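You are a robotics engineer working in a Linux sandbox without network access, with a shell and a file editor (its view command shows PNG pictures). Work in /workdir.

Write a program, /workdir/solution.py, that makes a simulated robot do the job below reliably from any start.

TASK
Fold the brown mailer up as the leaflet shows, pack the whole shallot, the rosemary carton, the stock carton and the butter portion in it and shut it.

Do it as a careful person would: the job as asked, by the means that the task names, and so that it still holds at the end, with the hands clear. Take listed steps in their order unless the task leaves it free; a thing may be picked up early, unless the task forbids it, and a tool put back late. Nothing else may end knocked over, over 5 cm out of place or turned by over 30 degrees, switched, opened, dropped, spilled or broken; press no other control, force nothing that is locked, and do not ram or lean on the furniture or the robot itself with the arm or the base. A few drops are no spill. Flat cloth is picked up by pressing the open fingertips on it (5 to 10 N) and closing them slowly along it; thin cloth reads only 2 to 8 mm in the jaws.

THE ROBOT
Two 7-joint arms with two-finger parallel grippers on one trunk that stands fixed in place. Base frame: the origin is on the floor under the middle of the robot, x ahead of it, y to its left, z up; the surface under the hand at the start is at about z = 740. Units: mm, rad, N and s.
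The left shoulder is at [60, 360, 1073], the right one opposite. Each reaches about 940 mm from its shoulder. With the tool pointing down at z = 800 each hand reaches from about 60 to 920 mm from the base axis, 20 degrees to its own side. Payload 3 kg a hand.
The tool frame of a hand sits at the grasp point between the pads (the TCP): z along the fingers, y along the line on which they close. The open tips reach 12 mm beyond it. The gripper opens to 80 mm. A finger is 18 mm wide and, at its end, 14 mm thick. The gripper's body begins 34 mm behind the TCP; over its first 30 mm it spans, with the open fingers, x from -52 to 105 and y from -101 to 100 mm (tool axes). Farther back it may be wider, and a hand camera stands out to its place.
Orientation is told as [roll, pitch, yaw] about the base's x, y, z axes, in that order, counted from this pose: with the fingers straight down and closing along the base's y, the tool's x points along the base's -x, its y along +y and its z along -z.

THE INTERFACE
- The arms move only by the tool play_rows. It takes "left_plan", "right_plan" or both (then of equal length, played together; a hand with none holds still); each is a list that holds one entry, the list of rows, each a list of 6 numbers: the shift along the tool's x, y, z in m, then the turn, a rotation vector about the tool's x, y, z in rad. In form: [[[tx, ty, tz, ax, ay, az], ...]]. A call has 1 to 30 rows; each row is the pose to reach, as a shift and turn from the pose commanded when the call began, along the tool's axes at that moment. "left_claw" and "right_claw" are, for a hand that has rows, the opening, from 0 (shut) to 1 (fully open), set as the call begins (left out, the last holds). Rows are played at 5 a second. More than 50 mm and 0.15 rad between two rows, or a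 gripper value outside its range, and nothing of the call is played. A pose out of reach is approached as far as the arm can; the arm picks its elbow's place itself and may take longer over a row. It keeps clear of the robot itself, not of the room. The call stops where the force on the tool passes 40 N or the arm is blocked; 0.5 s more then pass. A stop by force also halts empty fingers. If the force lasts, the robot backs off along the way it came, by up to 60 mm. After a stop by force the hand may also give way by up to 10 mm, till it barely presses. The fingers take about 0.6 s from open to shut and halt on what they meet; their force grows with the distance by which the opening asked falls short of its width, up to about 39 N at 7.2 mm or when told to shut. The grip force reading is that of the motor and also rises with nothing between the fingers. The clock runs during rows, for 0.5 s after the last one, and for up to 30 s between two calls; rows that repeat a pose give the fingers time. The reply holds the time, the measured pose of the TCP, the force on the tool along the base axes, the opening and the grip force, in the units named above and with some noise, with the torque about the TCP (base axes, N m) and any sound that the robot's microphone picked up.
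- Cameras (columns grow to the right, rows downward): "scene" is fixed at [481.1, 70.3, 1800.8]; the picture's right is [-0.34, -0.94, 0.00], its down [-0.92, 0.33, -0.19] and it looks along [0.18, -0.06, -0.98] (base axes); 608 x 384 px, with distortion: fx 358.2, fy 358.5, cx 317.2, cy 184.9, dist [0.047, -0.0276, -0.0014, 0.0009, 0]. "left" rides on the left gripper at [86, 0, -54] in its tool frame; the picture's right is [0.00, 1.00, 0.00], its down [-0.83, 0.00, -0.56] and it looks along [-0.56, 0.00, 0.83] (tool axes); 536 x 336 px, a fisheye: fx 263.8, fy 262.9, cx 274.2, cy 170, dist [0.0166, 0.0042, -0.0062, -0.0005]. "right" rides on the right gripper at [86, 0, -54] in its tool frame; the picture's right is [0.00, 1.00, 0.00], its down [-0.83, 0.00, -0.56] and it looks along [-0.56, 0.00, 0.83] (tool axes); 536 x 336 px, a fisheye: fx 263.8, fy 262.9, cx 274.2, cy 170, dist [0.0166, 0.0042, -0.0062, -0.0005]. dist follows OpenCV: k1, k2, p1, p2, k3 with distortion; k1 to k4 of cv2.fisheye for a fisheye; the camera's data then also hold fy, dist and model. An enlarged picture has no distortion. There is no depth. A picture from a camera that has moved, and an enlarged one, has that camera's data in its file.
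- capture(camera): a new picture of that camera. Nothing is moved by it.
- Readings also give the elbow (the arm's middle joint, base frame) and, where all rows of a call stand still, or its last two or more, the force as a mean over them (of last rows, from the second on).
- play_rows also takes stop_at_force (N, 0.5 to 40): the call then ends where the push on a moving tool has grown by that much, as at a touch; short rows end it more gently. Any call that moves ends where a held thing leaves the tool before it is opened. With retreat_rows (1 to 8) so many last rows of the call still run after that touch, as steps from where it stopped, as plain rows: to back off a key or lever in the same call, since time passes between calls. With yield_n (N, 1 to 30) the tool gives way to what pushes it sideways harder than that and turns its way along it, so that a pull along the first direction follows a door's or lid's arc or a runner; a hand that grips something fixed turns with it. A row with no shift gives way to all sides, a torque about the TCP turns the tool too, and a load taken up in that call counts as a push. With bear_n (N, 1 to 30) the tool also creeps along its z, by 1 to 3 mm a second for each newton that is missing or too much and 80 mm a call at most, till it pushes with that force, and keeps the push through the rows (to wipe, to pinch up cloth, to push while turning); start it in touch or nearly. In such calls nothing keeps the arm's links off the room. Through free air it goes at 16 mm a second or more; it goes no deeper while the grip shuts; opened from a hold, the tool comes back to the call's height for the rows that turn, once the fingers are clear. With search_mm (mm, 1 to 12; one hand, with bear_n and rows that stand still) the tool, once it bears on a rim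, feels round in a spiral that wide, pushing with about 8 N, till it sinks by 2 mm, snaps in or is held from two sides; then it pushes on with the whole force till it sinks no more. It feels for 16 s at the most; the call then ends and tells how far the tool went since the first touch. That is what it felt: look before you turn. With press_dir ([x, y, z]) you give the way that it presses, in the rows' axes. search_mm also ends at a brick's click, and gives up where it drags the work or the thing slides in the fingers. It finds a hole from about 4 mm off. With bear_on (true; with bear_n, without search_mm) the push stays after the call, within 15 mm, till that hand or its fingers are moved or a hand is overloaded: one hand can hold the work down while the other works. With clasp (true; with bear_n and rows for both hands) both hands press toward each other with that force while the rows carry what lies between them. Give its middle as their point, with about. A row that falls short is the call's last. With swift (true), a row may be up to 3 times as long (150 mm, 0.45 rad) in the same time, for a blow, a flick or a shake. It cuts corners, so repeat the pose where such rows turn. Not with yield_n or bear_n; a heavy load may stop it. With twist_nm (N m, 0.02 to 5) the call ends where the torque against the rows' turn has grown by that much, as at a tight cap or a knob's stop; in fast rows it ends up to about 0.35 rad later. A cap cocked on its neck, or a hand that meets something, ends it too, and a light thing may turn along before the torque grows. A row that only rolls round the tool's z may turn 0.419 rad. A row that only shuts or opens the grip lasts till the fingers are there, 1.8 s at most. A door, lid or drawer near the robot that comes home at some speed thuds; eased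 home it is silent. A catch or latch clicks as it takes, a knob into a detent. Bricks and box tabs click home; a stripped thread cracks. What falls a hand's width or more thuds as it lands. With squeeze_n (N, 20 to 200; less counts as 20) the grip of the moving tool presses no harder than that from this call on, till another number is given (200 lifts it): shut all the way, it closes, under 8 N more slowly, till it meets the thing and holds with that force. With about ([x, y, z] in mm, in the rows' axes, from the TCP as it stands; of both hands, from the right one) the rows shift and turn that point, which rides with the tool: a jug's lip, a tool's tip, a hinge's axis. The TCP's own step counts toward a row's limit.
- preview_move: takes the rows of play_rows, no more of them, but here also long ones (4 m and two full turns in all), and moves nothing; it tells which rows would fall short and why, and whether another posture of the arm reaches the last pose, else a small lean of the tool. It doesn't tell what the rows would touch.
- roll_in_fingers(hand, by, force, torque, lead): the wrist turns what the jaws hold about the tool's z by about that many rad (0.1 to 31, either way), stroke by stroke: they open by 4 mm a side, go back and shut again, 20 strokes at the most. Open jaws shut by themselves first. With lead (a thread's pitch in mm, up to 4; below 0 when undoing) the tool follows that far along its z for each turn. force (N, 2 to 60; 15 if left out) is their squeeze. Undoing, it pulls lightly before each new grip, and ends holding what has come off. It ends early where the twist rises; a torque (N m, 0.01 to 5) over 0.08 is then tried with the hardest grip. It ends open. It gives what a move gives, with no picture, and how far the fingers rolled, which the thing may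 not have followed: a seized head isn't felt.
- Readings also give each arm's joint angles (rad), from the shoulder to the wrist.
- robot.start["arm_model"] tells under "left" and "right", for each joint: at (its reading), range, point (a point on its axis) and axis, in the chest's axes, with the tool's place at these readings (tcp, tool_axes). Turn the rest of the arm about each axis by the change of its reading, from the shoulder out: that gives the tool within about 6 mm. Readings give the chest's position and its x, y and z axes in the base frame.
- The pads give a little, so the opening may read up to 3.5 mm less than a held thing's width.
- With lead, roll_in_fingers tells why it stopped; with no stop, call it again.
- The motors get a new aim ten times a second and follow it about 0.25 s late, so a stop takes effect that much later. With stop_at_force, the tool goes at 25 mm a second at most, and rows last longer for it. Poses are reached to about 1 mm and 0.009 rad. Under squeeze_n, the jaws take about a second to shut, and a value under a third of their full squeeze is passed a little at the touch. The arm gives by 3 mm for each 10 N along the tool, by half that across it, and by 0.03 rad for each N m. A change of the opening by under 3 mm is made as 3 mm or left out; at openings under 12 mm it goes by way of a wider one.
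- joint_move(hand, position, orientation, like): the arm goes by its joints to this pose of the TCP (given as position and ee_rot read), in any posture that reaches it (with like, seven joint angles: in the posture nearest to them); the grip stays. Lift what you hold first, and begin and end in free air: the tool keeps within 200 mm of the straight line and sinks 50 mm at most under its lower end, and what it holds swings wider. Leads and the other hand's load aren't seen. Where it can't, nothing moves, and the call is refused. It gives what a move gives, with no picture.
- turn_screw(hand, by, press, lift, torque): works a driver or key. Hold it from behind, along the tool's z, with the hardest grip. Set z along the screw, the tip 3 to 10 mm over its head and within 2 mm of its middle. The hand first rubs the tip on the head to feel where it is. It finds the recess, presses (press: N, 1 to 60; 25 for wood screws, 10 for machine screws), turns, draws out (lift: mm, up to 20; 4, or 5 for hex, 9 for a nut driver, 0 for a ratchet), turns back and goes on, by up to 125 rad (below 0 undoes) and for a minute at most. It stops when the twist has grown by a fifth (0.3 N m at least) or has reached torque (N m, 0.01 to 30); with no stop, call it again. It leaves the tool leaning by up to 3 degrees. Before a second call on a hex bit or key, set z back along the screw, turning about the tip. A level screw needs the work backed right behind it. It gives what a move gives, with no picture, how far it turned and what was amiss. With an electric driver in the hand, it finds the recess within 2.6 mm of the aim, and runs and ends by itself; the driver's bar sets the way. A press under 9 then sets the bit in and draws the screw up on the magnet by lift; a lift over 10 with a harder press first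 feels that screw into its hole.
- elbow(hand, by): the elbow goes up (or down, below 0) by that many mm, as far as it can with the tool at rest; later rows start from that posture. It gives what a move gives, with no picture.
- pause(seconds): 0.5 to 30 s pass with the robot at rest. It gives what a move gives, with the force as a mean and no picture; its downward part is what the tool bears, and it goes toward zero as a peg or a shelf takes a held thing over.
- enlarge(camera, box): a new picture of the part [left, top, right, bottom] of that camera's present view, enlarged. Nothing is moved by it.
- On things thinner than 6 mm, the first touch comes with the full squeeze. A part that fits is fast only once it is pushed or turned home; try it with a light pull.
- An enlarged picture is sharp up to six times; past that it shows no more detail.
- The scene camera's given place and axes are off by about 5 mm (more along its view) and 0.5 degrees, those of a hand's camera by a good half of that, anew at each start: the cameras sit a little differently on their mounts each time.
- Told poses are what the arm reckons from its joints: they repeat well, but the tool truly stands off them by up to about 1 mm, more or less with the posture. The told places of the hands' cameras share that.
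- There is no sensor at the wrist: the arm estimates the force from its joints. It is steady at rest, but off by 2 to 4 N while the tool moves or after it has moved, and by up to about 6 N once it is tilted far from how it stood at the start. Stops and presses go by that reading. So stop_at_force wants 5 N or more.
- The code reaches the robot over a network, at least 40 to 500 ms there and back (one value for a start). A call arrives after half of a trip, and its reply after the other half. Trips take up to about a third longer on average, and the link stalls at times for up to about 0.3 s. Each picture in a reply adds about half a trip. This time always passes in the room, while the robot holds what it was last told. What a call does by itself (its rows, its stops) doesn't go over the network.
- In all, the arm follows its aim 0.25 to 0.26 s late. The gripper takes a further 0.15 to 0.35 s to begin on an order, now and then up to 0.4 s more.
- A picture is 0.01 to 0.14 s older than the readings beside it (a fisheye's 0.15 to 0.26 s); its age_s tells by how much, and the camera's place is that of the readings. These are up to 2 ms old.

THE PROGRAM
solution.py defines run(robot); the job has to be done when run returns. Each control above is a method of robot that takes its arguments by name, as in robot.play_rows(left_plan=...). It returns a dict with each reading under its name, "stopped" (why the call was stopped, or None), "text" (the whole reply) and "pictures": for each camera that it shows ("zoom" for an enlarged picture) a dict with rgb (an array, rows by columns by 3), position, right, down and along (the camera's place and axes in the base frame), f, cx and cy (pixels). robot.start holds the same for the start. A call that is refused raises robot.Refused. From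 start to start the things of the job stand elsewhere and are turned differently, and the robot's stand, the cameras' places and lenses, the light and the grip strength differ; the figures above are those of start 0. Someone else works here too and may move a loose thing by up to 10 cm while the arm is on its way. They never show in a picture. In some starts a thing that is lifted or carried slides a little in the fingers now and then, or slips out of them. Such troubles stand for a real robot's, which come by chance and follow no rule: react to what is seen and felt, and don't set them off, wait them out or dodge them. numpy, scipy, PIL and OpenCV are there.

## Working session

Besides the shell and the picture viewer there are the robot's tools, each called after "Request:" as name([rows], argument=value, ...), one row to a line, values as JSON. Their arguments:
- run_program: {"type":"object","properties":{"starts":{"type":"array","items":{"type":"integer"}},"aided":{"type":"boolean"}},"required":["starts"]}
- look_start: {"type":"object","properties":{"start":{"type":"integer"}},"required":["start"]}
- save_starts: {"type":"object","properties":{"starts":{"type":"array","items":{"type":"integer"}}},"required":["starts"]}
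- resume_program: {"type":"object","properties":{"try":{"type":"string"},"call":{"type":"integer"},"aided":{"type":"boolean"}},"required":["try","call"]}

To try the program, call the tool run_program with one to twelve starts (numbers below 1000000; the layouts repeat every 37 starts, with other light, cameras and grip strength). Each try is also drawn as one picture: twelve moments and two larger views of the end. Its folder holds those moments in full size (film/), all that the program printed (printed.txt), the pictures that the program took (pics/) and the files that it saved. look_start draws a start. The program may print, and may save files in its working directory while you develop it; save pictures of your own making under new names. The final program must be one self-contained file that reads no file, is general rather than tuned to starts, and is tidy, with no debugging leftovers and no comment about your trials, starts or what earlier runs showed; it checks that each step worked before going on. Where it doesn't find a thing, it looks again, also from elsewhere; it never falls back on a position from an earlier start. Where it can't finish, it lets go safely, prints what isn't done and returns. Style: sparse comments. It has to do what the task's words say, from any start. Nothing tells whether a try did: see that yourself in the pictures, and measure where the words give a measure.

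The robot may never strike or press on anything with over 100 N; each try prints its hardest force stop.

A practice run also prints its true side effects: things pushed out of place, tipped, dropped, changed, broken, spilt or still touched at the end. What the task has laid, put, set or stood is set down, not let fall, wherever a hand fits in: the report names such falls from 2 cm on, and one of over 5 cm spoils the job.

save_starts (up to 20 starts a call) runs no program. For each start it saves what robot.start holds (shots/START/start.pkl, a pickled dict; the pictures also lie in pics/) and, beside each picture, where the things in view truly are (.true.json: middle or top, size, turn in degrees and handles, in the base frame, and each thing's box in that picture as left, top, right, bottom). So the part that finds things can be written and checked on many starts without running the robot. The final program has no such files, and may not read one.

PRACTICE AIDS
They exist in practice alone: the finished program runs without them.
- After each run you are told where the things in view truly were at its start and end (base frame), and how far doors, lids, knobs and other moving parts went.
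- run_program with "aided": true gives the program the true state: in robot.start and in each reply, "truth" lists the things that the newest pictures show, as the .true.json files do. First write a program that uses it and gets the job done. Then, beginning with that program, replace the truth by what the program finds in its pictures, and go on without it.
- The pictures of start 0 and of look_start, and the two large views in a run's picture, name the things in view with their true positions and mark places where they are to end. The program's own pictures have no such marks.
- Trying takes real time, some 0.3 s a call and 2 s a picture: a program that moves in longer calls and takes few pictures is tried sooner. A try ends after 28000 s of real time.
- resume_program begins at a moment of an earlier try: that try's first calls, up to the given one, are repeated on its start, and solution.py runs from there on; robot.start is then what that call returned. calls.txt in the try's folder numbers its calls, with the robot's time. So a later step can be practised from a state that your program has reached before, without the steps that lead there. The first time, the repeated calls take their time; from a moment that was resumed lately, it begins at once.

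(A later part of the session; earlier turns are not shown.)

Request:
run_program(starts=[62,64,65,66,69,72,75,77], aided=true)

```text
start 62: the program ran to its end; ended at 1650 s after 901 calls; force stops 0; side effects: none; picture: runs/097_start62/film.png
truly, at the start (base frame, mm): brown mailer middle [544.0, -101.0, 741.0], turned -63.0 degrees; whole shallot middle [574.0, 166.0, 755.0], turned 127.0 degrees; brown mailer inside top [548.0, -99.0, 743.0], turned -63.0 degrees; rosemary carton middle [451.0, 316.0, 751.0], turned 110.0 degrees; stock carton middle [779.0, -409.0, 751.0], turned -48.0 degrees; butter portion middle [804.0, -287.0, 751.0], turned 70.0 degrees; brown mailer left inner wall middle [448.0, 85.0, 741.0], turned to 0.0 degrees (shut 90.0, open 0.0); brown mailer left wall top middle [464.0, 55.0, 741.0], turned to 0.0 degrees (shut 90.0, open 0.0); brown mailer left back ear middle [570.0, 66.0, 741.0], turned to 0.0 degrees (shut 90.0, open 0.0); brown mailer right front ear middle [519.0, -267.0, 741.0], turned to -0.0 degrees (shut 90.0, open 0.0); brown mailer left outer wall middle [480.0, 24.0, 741.0], turned to 0.0 degrees (shut 90.0, open 0.0); brown mailer right inner wall middle [641.0, -286.0, 741.0], turned to 0.0 degrees (shut 90.0, open 0.0); brown mailer right wall top middle [625.0, -256.0, 741.0], turned to 0.0 degrees (shut 90.0, open 0.0); brown mailer right outer wall middle [609.0, -225.0, 741.0], turned to 0.0 degrees (shut 90.0, open 0.0); brown mailer left lid wing middle [668.0, 99.0, 741.0], turned to 0.0 degrees (shut 90.0, open 0.0); brown mailer left front ear middle [394.0, -26.0, 741.0], turned to -0.0 degrees (shut 90.0, open 0.0)
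truly, at the end (base frame, mm): brown mailer middle [489.0, -13.0, 741.0], turned -94.0 degrees; brown mailer inside top [493.0, -13.0, 743.0], turned -94.0 degrees; rosemary carton middle [490.0, 36.0, 754.0], turned 176.0 degrees; butter portion middle [517.0, -26.0, 754.0], turned -3.0 degrees; brown mailer right wall top middle [482.0, -118.0, 805.0], turned to 85.3 degrees (shut 90.0, open 0.0); dark roast pod middle [450.0, 470.0, 762.0], turned -40.0 degrees; decaf pod middle [532.0, 470.0, 762.0], turned 60.0 degrees; brown mailer left wall top middle [496.0, 92.0, 805.0], turned to 81.7 degrees (shut 90.0, open 0.0); brown mailer right outer wall middle [482.0, -121.0, 773.0], turned to 89.6 degrees (shut 90.0, open 0.0); brown mailer right lid wing middle [481.0, -109.0, 780.0], turned to 92.4 degrees (shut 90.0, open 0.0); brown mailer right inner wall middle [482.0, -114.0, 774.0], turned to 94.0 degrees (shut 90.0, open 0.0); brown mailer left outer wall middle [496.0, 95.0, 773.0], turned to 89.6 degrees (shut 90.0, open 0.0); brown mailer left front ear middle [457.0, 95.0, 772.0], turned to 89.6 degrees (shut 90.0, open 0.0); brown mailer left lid wing middle [494.0, 83.0, 780.0], turned to 92.4 degrees (shut 90.0, open 0.0); brown mailer left inner wall middle [495.0, 88.0, 774.0], turned to 97.6 degrees (shut 90.0, open 0.0); brown mailer left back ear middle [533.0, 90.0, 771.0], turned to 89.6 degrees (shut 90.0, open 0.0)
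truly, parts that move: brown mailer left inner wall turns from 90 (shut) to 0 (open) degrees: 0 at the start, -0.1 to 113.3 on the way, 97.6 at the end; brown mailer left wall top turns from 90 (shut) to 0 (open) degrees: 0 at the start, -0.1 to 98.4 on the way, 81.7 at the end; brown mailer left back ear turns from 90 (shut) to 0 (open) degrees: 0 at the start, 0 to 140.3 on the way, 89.6 at the end; brown mailer right front ear turns from 90 (shut) to 0 (open) degrees: -0 at the start, -0 to 138.7 on the way, 89.6 at the end; brown mailer left outer wall turns from 90 (shut) to 0 (open) degrees: 0 at the start, -0.2 to 90.4 on the way, 89.6 at the end; brown mailer right inner wall turns from 90 (shut) to 0 (open) degrees: 0 at the start, 0 to 113.6 on the way, 94 at the end; brown mailer right wall top turns from 90 (shut) to 0 (open) degrees: 0 at the start, -0.1 to 98.3 on the way, 85.3 at the end; brown mailer right outer wall turns from 90 (shut) to 0 (open) degrees: 0 at the start, -0.4 to 93.4 on the way, 89.6 at the end

start 64: the program ran to its end; ended at 1280 s after 548 calls; force stops 1, the hardest at 40 N; side effects: none; picture: runs/097_start64/film.png
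truly, at the start (base frame, mm): brown mailer middle [537.0, -21.0, 741.0], turned -101.0 degrees; whole shallot middle [718.0, 158.0, 755.0], turned -140.0 degrees; brown mailer inside top [541.0, -22.0, 743.0], turned -101.0 degrees; rosemary carton middle [446.0, 303.0, 751.0], turned -95.0 degrees; stock carton middle [566.0, -346.0, 751.0], turned 30.0 degrees; butter portion middle [389.0, -274.0, 751.0], turned 157.0 degrees; brown mailer left inner wall middle [579.0, 184.0, 741.0], turned to 0.0 degrees (shut 90.0, open 0.0); brown mailer left wall top middle [572.0, 150.0, 741.0], turned to 0.0 degrees (shut 90.0, open 0.0); brown mailer left outer wall middle [565.0, 116.0, 741.0], turned to 0.0 degrees (shut 90.0, open 0.0); brown mailer left front ear middle [467.0, 132.0, 741.0], turned to -0.0 degrees (shut 90.0, open 0.0); brown mailer right back ear middle [607.0, -174.0, 741.0], turned to 0.0 degrees (shut 90.0, open 0.0); brown mailer right lid wing middle [711.0, -180.0, 741.0], turned to 0.0 degrees (shut 90.0, open 0.0); brown mailer right inner wall middle [496.0, -226.0, 741.0], turned to 0.0 degrees (shut 90.0, open 0.0); brown mailer right wall top middle [502.0, -193.0, 741.0], turned to 0.0 degrees (shut 90.0, open 0.0); brown mailer left back ear middle [661.0, 92.0, 741.0], turned to 0.0 degrees (shut 90.0, open 0.0); brown mailer right outer wall middle [509.0, -159.0, 741.0], turned to 0.0 degrees (shut 90.0, open 0.0)
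truly, at the end (base frame, mm): brown mailer middle [481.0, 1.0, 741.0], turned -90.0 degrees; whole shallot middle [448.0, -8.0, 758.0], turned -141.0 degrees; rosemary carton middle [487.0, 48.0, 754.0], turned 180.0 degrees; butter portion middle [510.0, -12.0, 754.0], turned -180.0 degrees; brown mailer left wall top middle [482.0, 106.0, 805.0], turned to 79.6 degrees (shut 90.0, open 0.0); brown mailer right wall top middle [481.0, -105.0, 805.0], turned to 89.5 degrees (shut 90.0, open 0.0); decaf pod middle [482.0, 520.0, 762.0], turned 60.0 degrees; brown mailer left outer wall middle [482.0, 109.0, 773.0], turned to 89.7 degrees (shut 90.0, open 0.0); brown mailer right outer wall middle [481.0, -108.0, 773.0], turned to 89.6 degrees (shut 90.0, open 0.0); brown mailer left lid wing middle [481.0, 96.0, 780.0], turned to 93.4 degrees (shut 90.0, open 0.0); brown mailer left inner wall middle [482.0, 102.0, 775.0], turned to 99.6 degrees (shut 90.0, open 0.0); brown mailer right lid wing middle [479.0, -95.0, 780.0], turned to 93.8 degrees (shut 90.0, open 0.0); brown mailer right inner wall middle [481.0, -101.0, 774.0], turned to 89.9 degrees (shut 90.0, open 0.0); dark roast pod middle [400.0, 520.0, 762.0], turned -40.0 degrees; purple basil seedling middle [600.0, -570.0, 791.0], turned -90.0 degrees; decaf pod middle [400.0, 600.0, 762.0], turned -90.0 degrees
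truly, parts that move: brown mailer left inner wall turns from 90 (shut) to 0 (open) degrees: 0 at the start, -0.1 to 117.6 on the way, 99.6 at the end; brown mailer left wall top turns from 90 (shut) to 0 (open) degrees: 0 at the start, -0.2 to 98.5 on the way, 79.6 at the end; brown mailer left outer wall turns from 90 (shut) to 0 (open) degrees: 0 at the start, 0 to 90.4 on the way, 89.7 at the end; brown mailer left front ear turns from 90 (shut) to 0 (open) degrees: -0 at the start, -0 to 140 on the way, 89.6 at the end; brown mailer right back ear turns from 90 (shut) to 0 (open) degrees: 0 at the start, 0 to 138.9 on the way, 89.6 at the end; brown mailer right lid wing turns from 90 (shut) to 0 (open) degrees: 0 at the start, 0 to 158 on the way, 93.8 at the end; brown mailer right inner wall turns from 90 (shut) to 0 (open) degrees: 0 at the start, 0 to 110.4 on the way, 89.9 at the end; brown mailer right wall top turns from 90 (shut) to 0 (open) degrees: 0 at the start, 0 to 97.9 on the way, 89.5 at the end

start 65: the program ran to its end; ended at 1039 s after 523 calls; force stops 1, the hardest at 40 N; side effects: none; picture: runs/097_start65/film.png
truly, at the start (base frame, mm): brown mailer middle [508.0, -31.0, 742.0], turned -113.0 degrees; whole shallot middle [465.0, 226.0, 755.0], turned 80.0 degrees; brown mailer inside top [512.0, -33.0, 743.0], turned -113.0 degrees; rosemary carton middle [554.0, 317.0, 751.0], turned -22.0 degrees; stock carton middle [558.0, -284.0, 751.0], turned -25.0 degrees; butter portion middle [498.0, -374.0, 751.0], turned -151.0 degrees; brown mailer right back ear middle [548.0, -195.0, 742.0], turned to -0.0 degrees (shut 90.0, open 0.0); brown mailer right wall top middle [441.0, -193.0, 742.0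], turned to -0.0 degrees (shut 90.0, open 0.0); brown mailer right inner wall middle [428.0, -224.0, 742.0], turned to -0.0 degrees (shut 90.0, open 0.0); brown mailer right outer wall middle [455.0, -160.0, 742.0], turned to 0.0 degrees (shut 90.0, open 0.0); brown mailer right lid wing middle [648.0, -220.0, 742.0], turned to 0.0 degrees (shut 90.0, open 0.0); brown mailer back wall middle [601.0, -70.0, 742.0], turned to 0.0 degrees (shut 90.0, open 0.0); brown mailer right front ear middle [364.0, -119.0, 742.0], turned to -0.0 degrees (shut 90.0, open 0.0); brown mailer left front ear middle [469.0, 133.0, 742.0], turned to -0.0 degrees (shut 90.0, open 0.0); brown mailer lid middle [693.0, -108.0, 742.0], turned to -0.0 degrees (shut 90.0, open 0.0); brown mailer left outer wall middle [562.0, 98.0, 742.0], turned to 0.0 degrees (shut 90.0, open 0.0)
truly, at the end (base frame, mm): brown mailer middle [480.0, -4.0, 741.0], turned -91.0 degrees; whole shallot middle [449.0, -8.0, 758.0], turned 39.0 degrees; brown mailer inside top [484.0, -4.0, 743.0], turned -91.0 degrees; rosemary carton middle [487.0, 42.0, 754.0], turned -1.0 degrees; stock carton middle [469.0, -59.0, 754.0], turned 0.0 degrees; decaf pod middle [482.0, 470.0, 762.0], turned 60.0 degrees; brown mailer right wall top middle [478.0, -109.0, 805.0], turned to 81.7 degrees (shut 90.0, open 0.0); dark roast pod middle [400.0, 470.0, 762.0], turned -40.0 degrees; brown mailer left wall top middle [482.0, 101.0, 805.0], turned to 79.6 degrees (shut 90.0, open 0.0); brown mailer right outer wall middle [478.0, -113.0, 773.0], turned to 89.6 degrees (shut 90.0, open 0.0); brown mailer right inner wall middle [478.0, -106.0, 774.0], turned to 97.5 degrees (shut 90.0, open 0.0); brown mailer right lid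 wing middle [477.0, -100.0, 780.0], turned to 93.9 degrees (shut 90.0, open 0.0); brown mailer right front ear middle [439.0, -109.0, 772.0], turned to 89.6 degrees (shut 90.0, open 0.0); brown mailer right back ear middle [515.0, -110.0, 771.0], turned to 89.6 degrees (shut 90.0, open 0.0); brown mailer left outer wall middle [482.0, 104.0, 773.0], turned to 89.7 degrees (shut 90.0, open 0.0); brown mailer left front ear middle [443.0, 102.0, 772.0], turned to 89.6 degrees (shut 90.0, open 0.0)
truly, parts that move: brown mailer right back ear turns from 90 (shut) to 0 (open) degrees: -0 at the start, -0 to 137.3 on the way, 89.6 at the end; brown mailer right wall top turns from 90 (shut) to 0 (open) degrees: -0 at the start, -0 to 98.7 on the way, 81.7 at the end; brown mailer right inner wall turns from 90 (shut) to 0 (open) degrees: -0 at the start, -0 to 115 on the way, 97.5 at the end; brown mailer right outer wall turns from 90 (shut) to 0 (open) degrees: 0 at the start, -1 to 91.5 on the way, 89.6 at the end; brown mailer right lid wing turns from 90 (shut) to 0 (open) degrees: 0 at the start, -0.2 to 159 on the way, 93.9 at the end; brown mailer back wall turns from 90 (shut) to 0 (open) degrees: 0 at the start, 0 to 136.6 on the way, 91.1 at the end; brown mailer right front ear turns from 90 (shut) to 0 (open) degrees: -0 at the start, -0 to 140.8 on the way, 89.6 at the end; brown mailer left front ear turns from 90 (shut) to 0 (open) degrees: -0 at the start, -0 to 143.1 on the way, 89.6 at the end

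start 66: the program ran to its end; ended at 1013 s after 496 calls; force stops 0; side effects: none; picture: runs/097_start66/film.png
truly, at the start (base frame, mm): brown mailer middle [565.0, 45.0, 742.0], turned 146.0 degrees; whole shallot middle [443.0, 341.0, 755.0], turned -61.0 degrees; brown mailer inside top [563.0, 41.0, 743.0], turned 146.0 degrees; rosemary carton middle [678.0, 370.0, 751.0], turned -120.0 degrees; stock carton middle [703.0, -375.0, 751.0], turned 165.0 degrees; butter portion middle [532.0, -355.0, 751.0], turned -60.0 degrees; brown mailer right front ear middle [507.0, 203.0, 742.0], turned to -0.0 degrees (shut 90.0, open 0.0); brown mailer right outer wall middle [449.0, 123.0, 742.0], turned to 0.0 degrees (shut 90.0, open 0.0); brown mailer right wall top middle [420.0, 142.0, 742.0], turned to -0.0 degrees (shut 90.0, open 0.0); brown mailer right inner wall middle [391.0, 161.0, 742.0], turned to -0.0 degrees (shut 90.0, open 0.0); brown mailer front wall middle [621.0, 128.0, 742.0], turned to -0.0 degrees (shut 90.0, open 0.0); brown mailer right back ear middle [397.0, 38.0, 742.0], turned to -0.0 degrees (shut 90.0, open 0.0); brown mailer left lid wing middle [553.0, -190.0, 742.0], turned to 0.0 degrees (shut 90.0, open 0.0); brown mailer lid middle [454.0, -121.0, 742.0], turned to -0.0 degrees (shut 90.0, open 0.0); brown mailer tuck flap middle [401.0, -200.0, 742.0], turned to 0.0 degrees (shut 90.0, open 0.0); brown mailer left back ear middle [623.0, -113.0, 742.0], turned to -0.0 degrees (shut 90.0, open 0.0)
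truly, at the end (base frame, mm): brown mailer middle [481.0, -2.0, 741.0], turned -93.0 degrees; whole shallot middle [452.0, -4.0, 758.0], turned 38.0 degrees; brown mailer inside top [485.0, -2.0, 743.0], turned -93.0 degrees; rosemary carton middle [490.0, 44.0, 754.0], turned 177.0 degrees; stock carton middle [470.0, -54.0, 754.0], turned 177.0 degrees; butter portion middle [509.0, -17.0, 754.0], turned -1.0 degrees; brown mailer right wall top middle [477.0, -107.0, 805.0], turned to 81.2 degrees (shut 90.0, open 0.0); brown mailer left wall top middle [486.0, 104.0, 805.0], turned to 79.6 degrees (shut 90.0, open 0.0); brown mailer right outer wall middle [476.0, -110.0, 773.0], turned to 89.6 degrees (shut 90.0, open 0.0); decaf pod middle [482.0, 520.0, 762.0], turned 60.0 degrees; brown mailer left outer wall middle [486.0, 107.0, 773.0], turned to 89.7 degrees (shut 90.0, open 0.0); brown mailer right lid wing middle [476.0, -97.0, 780.0], turned to 93.4 degrees (shut 90.0, open 0.0); brown mailer right inner wall middle [477.0, -103.0, 774.0], turned to 98.0 degrees (shut 90.0, open 0.0); brown mailer left front ear middle [448.0, 105.0, 772.0], turned to 89.6 degrees (shut 90.0, open 0.0); brown mailer right front ear middle [438.0, -105.0, 772.0], turned to 89.6 degrees (shut 90.0, open 0.0); brown mailer right back ear middle [514.0, -108.0, 771.0], turned to 89.6 degrees (shut 90.0, open 0.0)
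truly, parts that move: brown mailer right front ear turns from 90 (shut) to 0 (open) degrees: -0 at the start, -0 to 139.9 on the way, 89.6 at the end; brown mailer right outer wall turns from 90 (shut) to 0 (open) degrees: 0 at the start, -1.1 to 90.4 on the way, 89.6 at the end; brown mailer right wall top turns from 90 (shut) to 0 (open) degrees: -0 at the start, -0 to 98.3 on the way, 81.2 at the end; brown mailer right inner wall turns from 90 (shut) to 0 (open) degrees: -0 at the start, -0 to 114.6 on the way, 98 at the end; brown mailer front wall turns from 90 (shut) to 0 (open) degrees: -0 at the start, -0 to 125.9 on the way, 89.3 at the end; brown mailer right back ear turns from 90 (shut) to 0 (open) degrees: -0 at the start, -0 to 137.1 on the way, 89.6 at the end; brown mailer left lid wing turns from 90 (shut) to 0 (open) degrees: 0 at the start, -0.1 to 157 on the way, 93 at the end; brown mailer lid turns from 90 (shut) to 0 (open) degrees: -0 at the start, -1.6 to 89.7 on the way, 89.7 at the end

start 69: the program ran to its end; ended at 1105 s after 516 calls; force stops 0; side effects: none; picture: runs/097_start69/film.png
truly, at the start (base frame, mm): brown mailer middle [437.0, -112.0, 741.0], turned -82.0 degrees; whole shallot middle [433.0, 356.0, 755.0], turned 0.0 degrees; brown mailer inside top [441.0, -112.0, 743.0], turned -82.0 degrees; rosemary carton middle [472.0, 194.0, 751.0], turned -62.0 degrees; stock carton middle [561.0, -405.0, 751.0], turned -106.0 degrees; butter portion middle [351.0, -405.0, 751.0], turned 57.0 degrees; brown mailer right outer wall middle [456.0, -251.0, 741.0], turned to 0.0 degrees (shut 90.0, open 0.0); brown mailer right wall top middle [461.0, -285.0, 741.0], turned to 0.0 degrees (shut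 90.0, open 0.0); brown mailer right inner wall middle [466.0, -319.0, 741.0], turned to 0.0 degrees (shut 90.0, open 0.0); brown mailer right front ear middle [358.0, -261.0, 741.0], turned to -0.0 degrees (shut 90.0, open 0.0); brown mailer right back ear middle [554.0, -233.0, 741.0], turned to 0.0 degrees (shut 90.0, open 0.0); brown mailer left lid wing middle [620.0, 35.0, 741.0], turned to 0.0 degrees (shut 90.0, open 0.0); brown mailer left back ear middle [516.0, 36.0, 741.0], turned to 0.0 degrees (shut 90.0, open 0.0); brown mailer front wall middle [338.0, -126.0, 741.0], turned to 0.0 degrees (shut 90.0, open 0.0); brown mailer back wall middle [537.0, -98.0, 741.0], turned to -0.0 degrees (shut 90.0, open 0.0); brown mailer right lid wing middle [653.0, -204.0, 741.0], turned to 0.0 degrees (shut 90.0, open 0.0)
truly, at the end (base frame, mm): brown mailer middle [483.0, -19.0, 741.0], turned -91.0 degrees; whole shallot middle [454.0, -23.0, 758.0], turned 37.0 degrees; brown mailer inside top [487.0, -19.0, 743.0], turned -91.0 degrees; rosemary carton middle [491.0, 25.0, 754.0], turned -1.0 degrees; stock carton middle [472.0, -74.0, 754.0], turned 178.0 degrees; brown mailer right wall top middle [482.0, -124.0, 805.0], turned to 81.6 degrees (shut 90.0, open 0.0); decaf pod middle [432.0, 470.0, 762.0], turned 60.0 degrees; brown mailer right outer wall middle [482.0, -127.0, 773.0], turned to 89.6 degrees (shut 90.0, open 0.0); brown mailer right lid wing middle [481.0, -114.0, 780.0], turned to 94.9 degrees (shut 90.0, open 0.0); brown mailer right inner wall middle [482.0, -120.0, 774.0], turned to 97.7 degrees (shut 90.0, open 0.0); brown mailer right front ear middle [443.0, -123.0, 772.0], turned to 89.6 degrees (shut 90.0, open 0.0); brown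 mailer left wall top middle [485.0, 86.0, 805.0], turned to 79.8 degrees (shut 90.0, open 0.0); dark roast pod middle [350.0, 470.0, 762.0], turned -40.0 degrees; brown mailer left outer wall middle [485.0, 90.0, 773.0], turned to 89.6 degrees (shut 90.0, open 0.0); brown mailer left front ear middle [447.0, 87.0, 772.0], turned to 89.6 degrees (shut 90.0, open 0.0); brown mailer left lid wing middle [483.0, 77.0, 780.0], turned to 91.8 degrees (shut 90.0, open 0.0)
truly, parts that move: brown mailer right outer wall turns from 90 (shut) to 0 (open) degrees: 0 at the start, -1 to 90.6 on the way, 89.6 at the end; brown mailer right wall top turns from 90 (shut) to 0 (open) degrees: 0 at the start, 0 to 98.4 on the way, 81.6 at the end; brown mailer right inner wall turns from 90 (shut) to 0 (open) degrees: 0 at the start, 0 to 111.1 on the way, 97.7 at the end; brown mailer right front ear turns from 90 (shut) to 0 (open) degrees: -0 at the start, -0 to 140 on the way, 89.6 at the end; brown mailer right back ear turns from 90 (shut) to 0 (open) degrees: 0 at the start, 0 to 138.1 on the way, 89.6 at the end; brown mailer left lid wing turns from 90 (shut) to 0 (open) degrees: 0 at the start, -6.2 to 154.7 on the way, 91.8 at the end; brown mailer left back ear turns from 90 (shut) to 0 (open) degrees: 0 at the start, 0 to 143.9 on the way, 89.6 at the end; brown mailer front wall turns from 90 (shut) to 0 (open) degrees: 0 at the start, 0 to 126 on the way, 89.2 at the end

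start 72: the program ran to its end; ended at 1086 s after 583 calls; force stops 1, the hardest at 40 N; side effects: none; picture: runs/097_start72/film.png
truly, at the start (base frame, mm): brown mailer middle [523.0, -19.0, 741.0], turned -89.0 degrees; whole shallot middle [686.0, 180.0, 755.0], turned 126.0 degrees; brown mailer inside top [527.0, -19.0, 743.0], turned -89.0 degrees; rosemary carton middle [636.0, 339.0, 751.0], turned -113.0 degrees; stock carton middle [701.0, -329.0, 751.0], turned 156.0 degrees; butter portion middle [441.0, -314.0, 751.0], turned 73.0 degrees; brown mailer left inner wall middle [518.0, 190.0, 741.0], turned to 0.0 degrees (shut 90.0, open 0.0); brown mailer left wall top middle [519.0, 156.0, 741.0], turned to 0.0 degrees (shut 90.0, open 0.0); brown mailer right inner wall middle [528.0, -228.0, 741.0], turned to 0.0 degrees (shut 90.0, open 0.0); brown mailer left back ear middle [619.0, 119.0, 741.0], turned to 0.0 degrees (shut 90.0, open 0.0); brown mailer right wall top middle [527.0, -194.0, 741.0], turned to 0.0 degrees (shut 90.0, open 0.0); brown mailer left outer wall middle [519.0, 121.0, 741.0], turned to 0.0 degrees (shut 90.0, open 0.0); brown mailer right outer wall middle [526.0, -159.0, 741.0], turned to 0.0 degrees (shut 90.0, open 0.0); brown mailer right front ear middle [427.0, -157.0, 741.0], turned to -0.0 degrees (shut 90.0, open 0.0); brown mailer right back ear middle [625.0, -153.0, 741.0], turned to 0.0 degrees (shut 90.0, open 0.0); brown mailer left lid wing middle [721.0, 107.0, 741.0], turned to 0.0 degrees (shut 90.0, open 0.0)
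truly, at the end (base frame, mm): brown mailer middle [475.0, 1.0, 741.0], turned -87.0 degrees; whole shallot middle [443.0, -9.0, 758.0], turned -137.0 degrees; brown mailer inside top [479.0, 2.0, 743.0], turned -87.0 degrees; rosemary carton middle [479.0, 49.0, 754.0], turned -176.0 degrees; stock carton middle [469.0, -52.0, 754.0], turned -177.0 degrees; brown mailer left wall top middle [469.0, 106.0, 805.0], turned to 79.7 degrees (shut 90.0, open 0.0); brown mailer right wall top middle [482.0, -104.0, 805.0], turned to 82.1 degrees (shut 90.0, open 0.0); decaf pod middle [482.0, 520.0, 762.0], turned 60.0 degrees; brown mailer left outer wall middle [469.0, 110.0, 773.0], turned to 89.7 degrees (shut 90.0, open 0.0); brown mailer right outer wall middle [482.0, -107.0, 773.0], turned to 89.6 degrees (shut 90.0, open 0.0); brown mailer left lid wing middle [468.0, 97.0, 780.0], turned to 93.6 degrees (shut 90.0, open 0.0); brown mailer left inner wall middle [469.0, 102.0, 775.0], turned to 99.5 degrees (shut 90.0, open 0.0); brown mailer right front ear middle [444.0, -106.0, 772.0], turned to 89.6 degrees (shut 90.0, open 0.0); brown mailer left back ear middle [506.0, 108.0, 771.0], turned to 89.6 degrees (shut 90.0, open 0.0); brown mailer right lid wing middle [480.0, -94.0, 780.0], turned to 93.7 degrees (shut 90.0, open 0.0); brown mailer right inner wall middle [482.0, -100.0, 774.0], turned to 97.2 degrees (shut 90.0, open 0.0)
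truly, parts that move: brown mailer left inner wall turns from 90 (shut) to 0 (open) degrees: 0 at the start, -0.2 to 118.6 on the way, 99.5 at the end; brown mailer left wall top turns from 90 (shut) to 0 (open) degrees: 0 at the start, -0.2 to 98.8 on the way, 79.7 at the end; brown mailer right inner wall turns from 90 (shut) to 0 (open) degrees: 0 at the start, 0 to 114.4 on the way, 97.2 at the end; brown mailer left back ear turns from 90 (shut) to 0 (open) degrees: 0 at the start, 0 to 139.5 on the way, 89.6 at the end; brown mailer right wall top turns from 90 (shut) to 0 (open) degrees: 0 at the start, 0 to 98.2 on the way, 82.1 at the end; brown mailer left outer wall turns from 90 (shut) to 0 (open) degrees: 0 at the start, 0 to 90.4 on the way, 89.7 at the end; brown mailer right outer wall turns from 90 (shut) to 0 (open) degrees: 0 at the start, -1.2 to 91 on the way, 89.6 at the end; brown mailer right front ear turns from 90 (shut) to 0 (open) degrees: -0 at the start, -0 to 138.6 on the way, 89.6 at the end

start 75: the program ran to its end; ended at 1088 s after 526 calls; force stops 0; side effects: none; picture: runs/097_start75/film.png
truly, at the start (base frame, mm): brown mailer middle [496.0, 154.0, 742.0], turned -120.0 degrees; whole shallot middle [331.0, 360.0, 755.0], turned -51.0 degrees; brown mailer inside top [499.0, 152.0, 743.0], turned -120.0 degrees; rosemary carton middle [703.0, 419.0, 751.0], turned -87.0 degrees; stock carton middle [458.0, -288.0, 751.0], turned 17.0 degrees; butter portion middle [640.0, -271.0, 751.0], turned 4.0 degrees; brown mailer left front ear middle [478.0, 321.0, 742.0], turned to -0.0 degrees (shut 90.0, open 0.0); brown mailer left inner wall middle [601.0, 335.0, 742.0], turned to -0.0 degrees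 (shut 90.0, open 0.0); brown mailer left wall top middle [583.0, 305.0, 742.0], turned to -0.0 degrees (shut 90.0, open 0.0); brown mailer left outer wall middle [566.0, 275.0, 742.0], turned to 0.0 degrees (shut 90.0, open 0.0); decaf pod middle [432.0, 620.0, 762.0], turned 60.0 degrees; brown mailer right inner wall middle [391.0, -27.0, 742.0], turned to -0.0 degrees (shut 90.0, open 0.0); brown mailer right wall top middle [408.0, 3.0, 742.0], turned to -0.0 degrees (shut 90.0, open 0.0); brown mailer left back ear middle [650.0, 222.0, 742.0], turned to -0.0 degrees (shut 90.0, open 0.0); brown mailer right outer wall middle [425.0, 33.0, 742.0], turned to 0.0 degrees (shut 90.0, open 0.0); brown mailer front wall middle [409.0, 204.0, 742.0], turned to -0.0 degrees (shut 90.0, open 0.0)
truly, at the end (base frame, mm): brown mailer middle [496.0, 6.0, 741.0], turned -86.0 degrees; whole shallot middle [466.0, 0.0, 758.0], turned 40.0 degrees; brown mailer inside top [500.0, 6.0, 743.0], turned -86.0 degrees; rosemary carton middle [499.0, 54.0, 754.0], turned 4.0 degrees; stock carton middle [491.0, -49.0, 754.0], turned 5.0 degrees; butter portion middle [526.0, -5.0, 754.0], turned 4.0 degrees; rosemary seedling middle [455.0, -470.0, 791.0], turned -90.0 degrees; purple basil seedling middle [550.0, -470.0, 791.0], turned -90.0 degrees; golden thyme seedling middle [360.0, -470.0, 791.0], turned -90.0 degrees; brown mailer left wall top middle [488.0, 111.0, 805.0], turned to 87.6 degrees (shut 90.0, open 0.0); brown mailer right wall top middle [504.0, -99.0, 805.0], turned to 81.1 degrees (shut 90.0, open 0.0); brown mailer left outer wall middle [487.0, 114.0, 773.0], turned to 89.6 degrees (shut 90.0, open 0.0); brown mailer left lid wing middle [487.0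, 101.0, 780.0], turned to 93.7 degrees (shut 90.0, open 0.0); brown mailer left inner wall middle [488.0, 107.0, 774.0], turned to 91.7 degrees (shut 90.0, open 0.0); brown mailer left front ear middle [450.0, 107.0, 772.0], turned to 89.6 degrees (shut 90.0, open 0.0); brown mailer left back ear middle [525.0, 113.0, 771.0], turned to 89.6 degrees (shut 90.0, open 0.0)
truly, parts that move: brown mailer left front ear turns from 90 (shut) to 0 (open) degrees: -0 at the start, -0 to 139.3 on the way, 89.6 at the end; brown mailer left inner wall turns from 90 (shut) to 0 (open) degrees: -0 at the start, -0 to 113.9 on the way, 91.7 at the end; brown mailer left wall top turns from 90 (shut) to 0 (open) degrees: -0 at the start, -0.1 to 98.1 on the way, 87.6 at the end; brown mailer left outer wall turns from 90 (shut) to 0 (open) degrees: 0 at the start, -0.9 to 91.7 on the way, 89.6 at the end; brown mailer right inner wall turns from 90 (shut) to 0 (open) degrees: -0 at the start, -0 to 113.3 on the way, 98.1 at the end; brown mailer right wall top turns from 90 (shut) to 0 (open) degrees: -0 at the start, -0.1 to 98.9 on the way, 81.1 at the end; brown mailer left back ear turns from 90 (shut) to 0 (open) degrees: -0 at the start, -0 to 138.8 on the way, 89.6 at the end; brown mailer right outer wall turns from 90 (shut) to 0 (open) degrees: 0 at the start, 0 to 90.4 on the way, 89.6 at the end

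start 77: the program ran to its end; ended at 1070 s after 525 calls; force stops 0; side effects: none; picture: runs/097_start77/film.png
truly, at the start (base frame, mm): brown mailer middle [413.0, -94.0, 741.0], turned -76.0 degrees; whole shallot middle [450.0, 390.0, 755.0], turned 126.0 degrees; brown mailer inside top [417.0, -93.0, 743.0], turned -76.0 degrees; rosemary carton middle [673.0, 286.0, 751.0], turned -140.0 degrees; stock carton middle [358.0, -385.0, 751.0], turned -173.0 degrees; butter portion middle [736.0, -320.0, 751.0], turned -29.0 degrees; brown mailer left lid wing middle [579.0, 73.0, 741.0], turned to 0.0 degrees (shut 90.0, open 0.0); brown mailer left back ear middle [476.0, 63.0, 741.0], turned to 0.0 degrees (shut 90.0, open 0.0); brown mailer right inner wall middle [465.0, -296.0, 741.0], turned to 0.0 degrees (shut 90.0, open 0.0); brown mailer right wall top middle [456.0, -263.0, 741.0], turned to 0.0 degrees (shut 90.0, open 0.0); brown mailer right back ear middle [543.0, -201.0, 741.0], turned to 0.0 degrees (shut 90.0, open 0.0); brown mailer right outer wall middle [448.0, -229.0, 741.0], turned to 0.0 degrees (shut 90.0, open 0.0); brown mailer lid middle [606.0, -44.0, 741.0], turned to -0.0 degrees (shut 90.0, open 0.0); brown mailer left inner wall middle [362.0, 109.0, 741.0], turned to 0.0 degrees (shut 90.0, open 0.0); brown mailer tuck flap middle [699.0, -21.0, 741.0], turned to -0.0 degrees (shut 90.0, open 0.0); brown mailer left wall top middle [370.0, 76.0, 741.0], turned to 0.0 degrees (shut 90.0, open 0.0)
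truly, at the end (base frame, mm): brown mailer middle [475.0, 4.0, 741.0], turned -88.0 degrees; whole shallot middle [442.0, -7.0, 758.0], turned -141.0 degrees; brown mailer inside top [479.0, 4.0, 743.0], turned -88.0 degrees; rosemary carton middle [480.0, 51.0, 754.0], turned -178.0 degrees; stock carton middle [467.0, -50.0, 754.0], turned -177.0 degrees; decaf pod middle [432.0, 470.0, 762.0], turned 60.0 degrees; brown mailer left wall top middle [470.0, 109.0, 805.0], turned to 80.9 degrees (shut 90.0, open 0.0); brown mailer right wall top middle [479.0, -101.0, 805.0], turned to 81.9 degrees (shut 90.0, open 0.0); dark roast pod middle [350.0, 470.0, 762.0], turned -40.0 degrees; brown mailer left outer wall middle [470.0, 112.0, 773.0], turned to 89.6 degrees (shut 90.0, open 0.0); brown mailer left lid wing middle [470.0, 100.0, 780.0], turned to 93.0 degrees (shut 90.0, open 0.0); brown mailer left inner wall middle [471.0, 105.0, 775.0], turned to 98.4 degrees (shut 90.0, open 0.0); brown mailer left back ear middle [508.0, 111.0, 771.0], turned to 89.6 degrees (shut 90.0, open 0.0); brown mailer right outer wall middle [479.0, -104.0, 773.0], turned to 89.6 degrees (shut 90.0, open 0.0); brown mailer left front ear middle [432.0, 107.0, 772.0], turned to 89.6 degrees (shut 90.0, open 0.0); brown mailer right front ear middle [441.0, -103.0, 772.0], turned to 89.6 degrees (shut 90.0, open 0.0)
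truly, parts that move: brown mailer left lid wing turns from 90 (shut) to 0 (open) degrees: 0 at the start, 0 to 157.1 on the way, 93 at the end; brown mailer left back ear turns from 90 (shut) to 0 (open) degrees: 0 at the start, 0 to 139.7 on the way, 89.6 at the end; brown mailer right inner wall turns from 90 (shut) to 0 (open) degrees: 0 at the start, 0 to 112.5 on the way, 97.3 at the end; brown mailer right wall top turns from 90 (shut) to 0 (open) degrees: 0 at the start, 0 to 98.3 on the way, 81.9 at the end; brown mailer right back ear turns from 90 (shut) to 0 (open) degrees: 0 at the start, 0 to 138.8 on the way, 89.6 at the end; brown mailer right outer wall turns from 90 (shut) to 0 (open) degrees: 0 at the start, -1.1 to 92.8 on the way, 89.6 at the end; brown mailer lid turns from 90 (shut) to 0 (open) degrees: -0 at the start, -1 to 89.8 on the way, 89.8 at the end; brown mailer left inner wall turns from 90 (shut) to 0 (open) degrees: 0 at the start, -0.2 to 111.3 on the way, 98.4 at the end
```

```bash
cd /workdir; for d in runs/097_*; do echo "== $d"; grep -E "Trouble|NOT DONE|DONE|Traceback|locate" $d/log.txt | cut -c1-210; done
```

```text
== runs/097_start62
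[236 525] Trouble: the crease ('back ear', 1) stands at 36 degrees
[267 578] Trouble: the crease ('back ear', 1) stands at 36 degrees
[298 634] Trouble: the crease ('back ear', 1) stands at 36 degrees
[329 686] Trouble: the crease ('back ear', 1) stands at 36 degrees
[503 1010] Trouble: missed the butter
[522 1039] Trouble: stopped in row 5 (right hand): the held thing left the tool; the commanded pose is now the measured one
[537 1058]   locate butter None true ([301, 215, 11], 12, 0)
[557 1091] Trouble: stopped in row 4 (right hand): the held thing left the tool; the commanded pose is now the measured one
[571 1110]   locate butter None true ([299, 200, 11], 11, 0)
[591 1141] Trouble: stopped in row 11 (right hand): the held thing left the tool; the commanded pose is now the measured one
[604 1158]   locate butter None true ([271, 21, 11], 3, 0)
[644 1218] Trouble: stopped in row 8 (left hand): the held thing left the tool; the commanded pose is now the measured one
[659 1236]   locate rosemary (69, array([-47., -29.]), array([-45., -49.])) true ([-46, -14, 44], 0, 32)
[680 1278] Trouble: stopped in row 2 (left hand): the held thing left the tool; the commanded pose is now the measured one
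[694 1295]   locate rosemary (21, array([-48.,   2.]), array([-49., -37.])) true ([-49, -2, 14], 0, 0)
[698 1306] Trouble: missed the rosemary
[712 1323]   locate rosemary (24, array([-49.,   1.]), array([-49., -37.])) true ([-49, -1, 14], 0, 0)
[748 1385] Trouble: stopped in row 5 (left hand): the held thing left the tool; the commanded pose is now the measured one
[762 1403]   locate shallot (15, array([-168.,  -64.]), array([-167.,  -66.])) true ([-167, -68, 15], 18, 0)
[773 1425]   locate shallot (18, array([-187.,  -70.]), array([-187.,  -72.])) true ([-188, -74, 16], 4, 67)
[784 1447]   locate shallot (15, array([-211.,  -74.]), array([-211.,  -77.])) true ([-211, -79, 12], 1, 149)
[795 1468]   locate shallot (15, array([-229.,  -77.]), array([-229.,  -79.])) true ([-227, -81, 13], 2, 145)
[901 1650] DONE (488 -14 -94) err(0.8 -0.5 0.0) front=90 back=89 lid=105 flap=90 Lfe=90/90 Lbe=90 Lw=92/92 Lo=90/90 Lt=81/82 Li=99 Rfe=90 Rbe=90 Rw=89/92 Ro=90/90 Rt=81/85 Ri=99/94
== runs/097_start64
[406 988] Trouble: stopped in row 6 (right hand): the held thing left the tool; the commanded pose is now the measured one
[420 1010]   locate stock None true ([311, 3, 11], -1, 0)
[548 1280] DONE (480 1 -90) err(-0.1 -1.2 -0.0) front=90 back=89 lid=107 flap=90 Lfe=90 Lbe=90 Lw=96/93 Lo=90/90 Lt=81/80 Li=99/100 Rfe=90 Rbe=90 Rw=92/94 Ro=90/90 Rt=81/90 Ri=99/90
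== runs/097_start65
[523 1039] DONE (479 -4 -91) err(0.5 -1.0 0.0) front=90 back=89 lid=104 flap=90 Lfe=90/90 Lbe=90 Lw=92 Lo=90/90 Lt=81/80 Li=99 Rfe=90/90 Rbe=90/90 Rw=95/94 Ro=90/90 Rt=81/82 Ri=99/98
== runs/097_start66
[496 1013] DONE (481 -1 -92) err(-0.4 0.4 0.7) front=90 back=89 lid=105 flap=90 Lfe=90/90 Lbe=90 Lw=97 Lo=90/90 Lt=81/80 Li=99 Rfe=90/90 Rbe=90/90 Rw=90/93 Ro=90/90 Rt=81/81 Ri=99/98
== runs/097_start69
[516 1104] DONE (482 -19 -91) err(0.5 -1.3 0.0) front=90 back=89 lid=104 flap=90 Lfe=90/90 Lbe=90 Lw=93/92 Lo=90/90 Lt=81/80 Li=99 Rfe=90/90 Rbe=90 Rw=89/95 Ro=90/90 Rt=81/82 Ri=99/98
== runs/097_start72
[414 821] Trouble: stopped in row 4 (right hand): the held thing left the tool; the commanded pose is now the measured one
[428 837]   locate stock None true ([361, 164, 11], -3, 0)
[444 860] Trouble: stopped in row 4 (right hand): the held thing left the tool; the commanded pose is now the measured one
[458 879]   locate stock None true ([349, 139, 11], -4, 0)
[583 1086] DONE (474 -0 -86) err(1.0 -1.6 0.4) front=90 back=89 lid=106 flap=90 Lfe=90 Lbe=90/90 Lw=94/94 Lo=90/90 Lt=81/80 Li=99/100 Rfe=90/90 Rbe=90 Rw=92/94 Ro=90/90 Rt=81/82 Ri=99
== runs/097_start75
[526 1088] DONE (496 6 -85) err(0.1 0.0 0.9) front=90 back=89 lid=106 flap=90 Lfe=90/90 Lbe=90/90 Lw=92/94 Lo=90/90 Lt=81/88 Li=99/92 Rfe=90 Rbe=90 Rw=91 Ro=90 Rt=81/81 Ri=99
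== runs/097_start77
[525 1070] DONE (474 3 -87) err(1.2 -1.1 0.4) front=90 back=89 lid=103 flap=90 Lfe=90/90 Lbe=90/90 Lw=91/93 Lo=90/90 Lt=81/81 Li=99/98 Rfe=90 Rbe=90 Rw=91 Ro=90/90 Rt=81/82 Ri=99
```

```bash
cd /workdir; sed -n '/== 4 /,/== 7 /p' runs/097_start62/log.txt | cut -c1-230; grep -E "  !" runs/097_start6[245]/log.txt runs/097_start72/log.txt | cut -c1-200
```

```text
[187 410] == 4 fold in a back ear
[196 438]   obs check:1334<fold_ear:1787 sh0.97 n212 sp0.5 (487 -4 -91) err(1.7 0.3 -0.2) front=89/89 back=71/71 Lfe=83/82 Lbe=78/83
[196 438]    ok cpu1 real848 (487 -4 -91) err(1.7 0.3 -0.2) front=89/89 back=71/71 Lfe=83/82 Lbe=78/83
[196 438] == 5 fold in a front ear
[209 458]   obs confirm:1329<pinch:1649 sh0.98 n274 sp0.5 (489 -3 -92) err(0.3 1.8 -0.6) front=75/75 back=71/71 Lfe=85/82 Lbe=79/83
[216 466]   obs confirm:1329<hold:1760 sh1.00 n152 sp0.6 (491 -3 -92) err(0.3 2.1 -0.7) front=89/90 back=71/71 Lfe=85/82 Lbe=80/83
[227 497]   obs check:1334<fold_ear:1787 sh0.98 n160 sp0.6 (491 -4 -92) err(0.0 1.4 -1.1) front=89/90 back=71/71 Lfe=85/82 Lbe=81/83 Rfe=84/82
[227 497]    ok cpu1 real984 (491 -4 -92) err(0.0 1.4 -1.1) front=89/90 back=71/71 Lfe=85/82 Lbe=81/83 Rfe=84/82
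[227 497] == 6 fold in a back ear
[236 525]   obs check:1334<fold_ear:1787 sh0.99 n167 sp0.6 (491 -4 -92) err(-0.2 1.5 -1.0) front=89/90 back=74/74 Lfe=85/82 Lbe=82/83 Rfe=83/82 Rbe=36/82
[236 525] Trouble: the crease ('back ear', 1) stands at 36 degrees
[246 537]   obs 2075 sh1.00 n394 sp0.3 (493 -2 -93) err(-0.1 0.2 -0.4) front=75 back=73 Lfe=86/82 Lbe=84 Rfe=83/82 Rbe=36
[251 542]   obs confirm:1329<pinch:1649 sh1.00 n291 sp0.4 (493 -2 -93) err(0.1 1.4 -0.6) front=75/75 back=73/73 Lfe=87/82 Lbe=85/83 Rfe=82/82 Rbe=38
[258 552]   obs confirm:1329<hold:1760 sh0.96 n163 sp0.6 (495 -2 -94) err(0.1 1.6 -0.8) front=89/90 back=73/72 Lfe=87/82 Lbe=86/83 Rfe=82/82 Rbe=38/81
[267 578]   obs check:1334<fold_ear:1787 sh0.99 n168 sp0.6 (495 -2 -94) err(-0.3 1.4 -0.9) front=89/90 back=71/70 Lfe=87/82 Lbe=87/83 Rfe=82/82 Rbe=36/82
[267 578] Trouble: the crease ('back ear', 1) stands at 36 degrees
[277 592]   obs 2075 sh1.00 n394 sp0.3 (496 -1 -95) err(0.3 0.2 -0.4) front=75 back=71 Lfe=88/82 Lbe=87 Rfe=82 Rbe=36/81
[282 598]   obs confirm:1329<pinch:1649 sh1.00 n282 sp0.4 (496 -1 -95) err(0.3 0.6 -0.6) front=76/75 back=71/70 Lfe=87/82 Lbe=86/83 Rfe=81/82 Rbe=38
[289 607]   obs confirm:1329<hold:1760 sh0.97 n167 sp0.6 (499 -2 -96) err(-0.0 1.7 -0.9) front=89/90 back=71/71 Lfe=87/82 Lbe=88/83 Rfe=81/82 Rbe=39/81
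[298 634]   obs check:1334<fold_ear:1787 sh0.99 n162 sp0.6 (498 -3 -96) err(0.4 1.4 -0.8) front=88/90 back=70/69 Lfe=87/82 Lbe=89/83 Rfe=81/82 Rbe=36/82
[298 634] Trouble: the crease ('back ear', 1) stands at 36 degrees
[308 645]   obs 2075 sh1.00 n390 sp0.3 (499 -0 -97) err(0.2 0.1 -0.5) front=75 back=70 Lfe=88/82 Lbe=88 Rfe=82 Rbe=36/81
[313 650]   obs confirm:1329<pinch:1649 sh1.00 n289 sp0.4 (501 -0 -97) err(0.1 1.3 -0.7) front=76/75 back=70/70 Lfe=88/82 Lbe=87/83 Rfe=80/82 Rbe=38
[320 659]   obs confirm:1329<hold:1760 sh0.99 n168 sp0.6 (503 -0 -98) err(-0.4 1.3 -0.7) front=89/90 back=71/70 Lfe=88/82 Lbe=88/83 Rfe=80/82 Rbe=38/81
[329 686]   obs check:1334<fold_ear:1787 sh0.99 n174 sp0.6 (503 -1 -98) err(0.1 1.5 -0.8) front=89/90 back=69/69 Lfe=88/82 Lbe=88/83 Rfe=80/82 Rbe=36/82
[329 686] Trouble: the crease ('back ear', 1) stands at 36 degrees
[339 698]   obs 2075 sh0.99 n398 sp0.3 (504 1 -98) err(-0.0 0.3 -0.4) front=75 back=69 Lfe=89/82 Lbe=88 Rfe=81 Rbe=37/81
[350 716]   obs confirm:1329<pinch:1649 sh0.98 n293 sp0.6 (503 -1 -98) err(1.2 -0.1 -0.0) front=74/75 back=70/69 Lfe=88/82 Lbe=82/83 Rfe=81/82 Rbe=37/81
[362 735]   obs centre:1745<hold:1752 sh0.97 n281 sp0.4 (486 0 -90) err(1.0 0.2 -0.1) front=73/74 back=70/70 Lfe=89/82 Lbe=81/83 Rfe=82/82 Rbe=38/81
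[370 748]   obs confirm:1329<pinch:1649 sh1.00 n288 sp0.4 (487 1 -91) err(-0.1 0.9 -0.8) front=74/74 back=71/70 Lfe=88/82 Lbe=83/83 Rfe=81/82 Rbe=39
[377 757]   obs confirm:1329<hold:1760 sh0.95 n175 sp0.5 (488 -0 -91) err(-0.1 1.3 -0.9) front=89/90 back=71/71 Lfe=87/82 Lbe=84/83 Rfe=81/82 Rbe=39/81
[387 787]   obs check:1334<fold_ear:1787 sh0.99 n171 sp0.6 (488 -1 -92) err(-0.1 1.3 -0.9) front=89/90 back=70/70 Lfe=87/82 Lbe=85/83 Rfe=81/82 Rbe=78/82
[387 787]    ok cpu7 real1516 (488 -1 -92) err(-0.1 1.3 -0.9) front=89/90 back=70/70 Lfe=87/82 Lbe=85/83 Rfe=81/82 Rbe=78/82
[387 787] == 7 roll and lock a side wall
runs/097_start62/log.txt:[430 875]   ! move:1870<lock_side:1882<fold_side:1812 heard: click, click
runs/097_start62/log.txt:[483 976]   ! move:1870<lock_side:1882<fold_side:1812 heard: click, click
runs/097_start62/log.txt:[522 1039]   ! carry:1398<put_in:1460<pack:1446 stopped in row 5 (right hand): the held thing left the tool; the commanded pose is now the measured one
runs/097_start62/log.txt:[557 1091]   ! carry:1398<put_in:1460<pack:1446 stopped in row 4 (right hand): the held thing left the tool; the commanded pose is now the measured one
runs/097_start62/log.txt:[591 1141]   ! carry:1398<put_in:1460<pack:1446 stopped in row 11 (right hand): the held thing left the tool; the commanded pose is now the measured one
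runs/097_start62/log.txt:[644 1218]   ! put_in:1468<pack:1446 stopped in row 8 (left hand): the held thing left the tool; the commanded pose is now the measured one
runs/097_start62/log.txt:[680 1278]   ! put_in:1472<pack:1446 stopped in row 2 (left hand): the held thing left the tool; the commanded pose is now the measured one
runs/097_start62/log.txt:[748 1385]   ! put_in:1468<pack:1446 stopped in row 5 (left hand): the held thing left the tool; the commanded pose is now the measured one
runs/097_start64/log.txt:[278 720]   ! move:1870<lock_side:1879<fold_side:1812 stops so far: 1, the hardest at 40 N / stopped in row 4 (left hand): the force on the tool passed its limit at 40 N (the 
runs/097_start64/log.txt:[287 737]   ! move:1870<lock_side:1891<fold_side:1812 heard: click, click / stops so far: 1, the hardest at 40 N
runs/097_start64/log.txt:[341 859]   ! move:1870<lock_side:1891<fold_side:1812 heard: click, click / stops so far: 1, the hardest at 40 N
runs/097_start64/log.txt:[406 988]   ! carry:1398<put_in:1460<pack:1446 stops so far: 1, the hardest at 40 N / stopped in row 6 (right hand): the held thing left the tool; the commanded pose is now th
runs/097_start65/log.txt:[61 128]   ! lift_edge:1619<raise_front:1604 stops so far: 1, the hardest at 40 N / stopped in row 4 (left hand): the force on the tool passed its limit at 40 N (the readings 
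runs/097_start65/log.txt:[279 611]   ! move:1870<lock_side:1891<fold_side:1812 heard: click, click / stops so far: 1, the hardest at 40 N
runs/097_start65/log.txt:[350 744]   ! move:1870<lock_side:1891<fold_side:1812 heard: click, click / stops so far: 1, the hardest at 40 N
runs/097_start72/log.txt:[294 622]   ! move:1870<lock_side:1891<fold_side:1812 heard: click, click
runs/097_start72/log.txt:[339 705]   ! move:1870<lock_side:1878<fold_side:1812 stops so far: 1, the hardest at 40 N / stopped in row 3 (right hand): the force on the tool passed its limit at 40 N (the
runs/097_start72/log.txt:[350 722]   ! move:1870<lock_side:1891<fold_side:1812 heard: click, click / stops so far: 1, the hardest at 40 N
runs/097_start72/log.txt:[414 821]   ! carry:1398<put_in:1460<pack:1446 stops so far: 1, the hardest at 40 N / stopped in row 4 (right hand): the held thing left the tool; the commanded pose is now th
runs/097_start72/log.txt:[444 860]   ! carry:1398<put_in:1460<pack:1446 stops so far: 1, the hardest at 40 N / stopped in row 4 (right hand): the held thing left the tool; the commanded pose is now th
```

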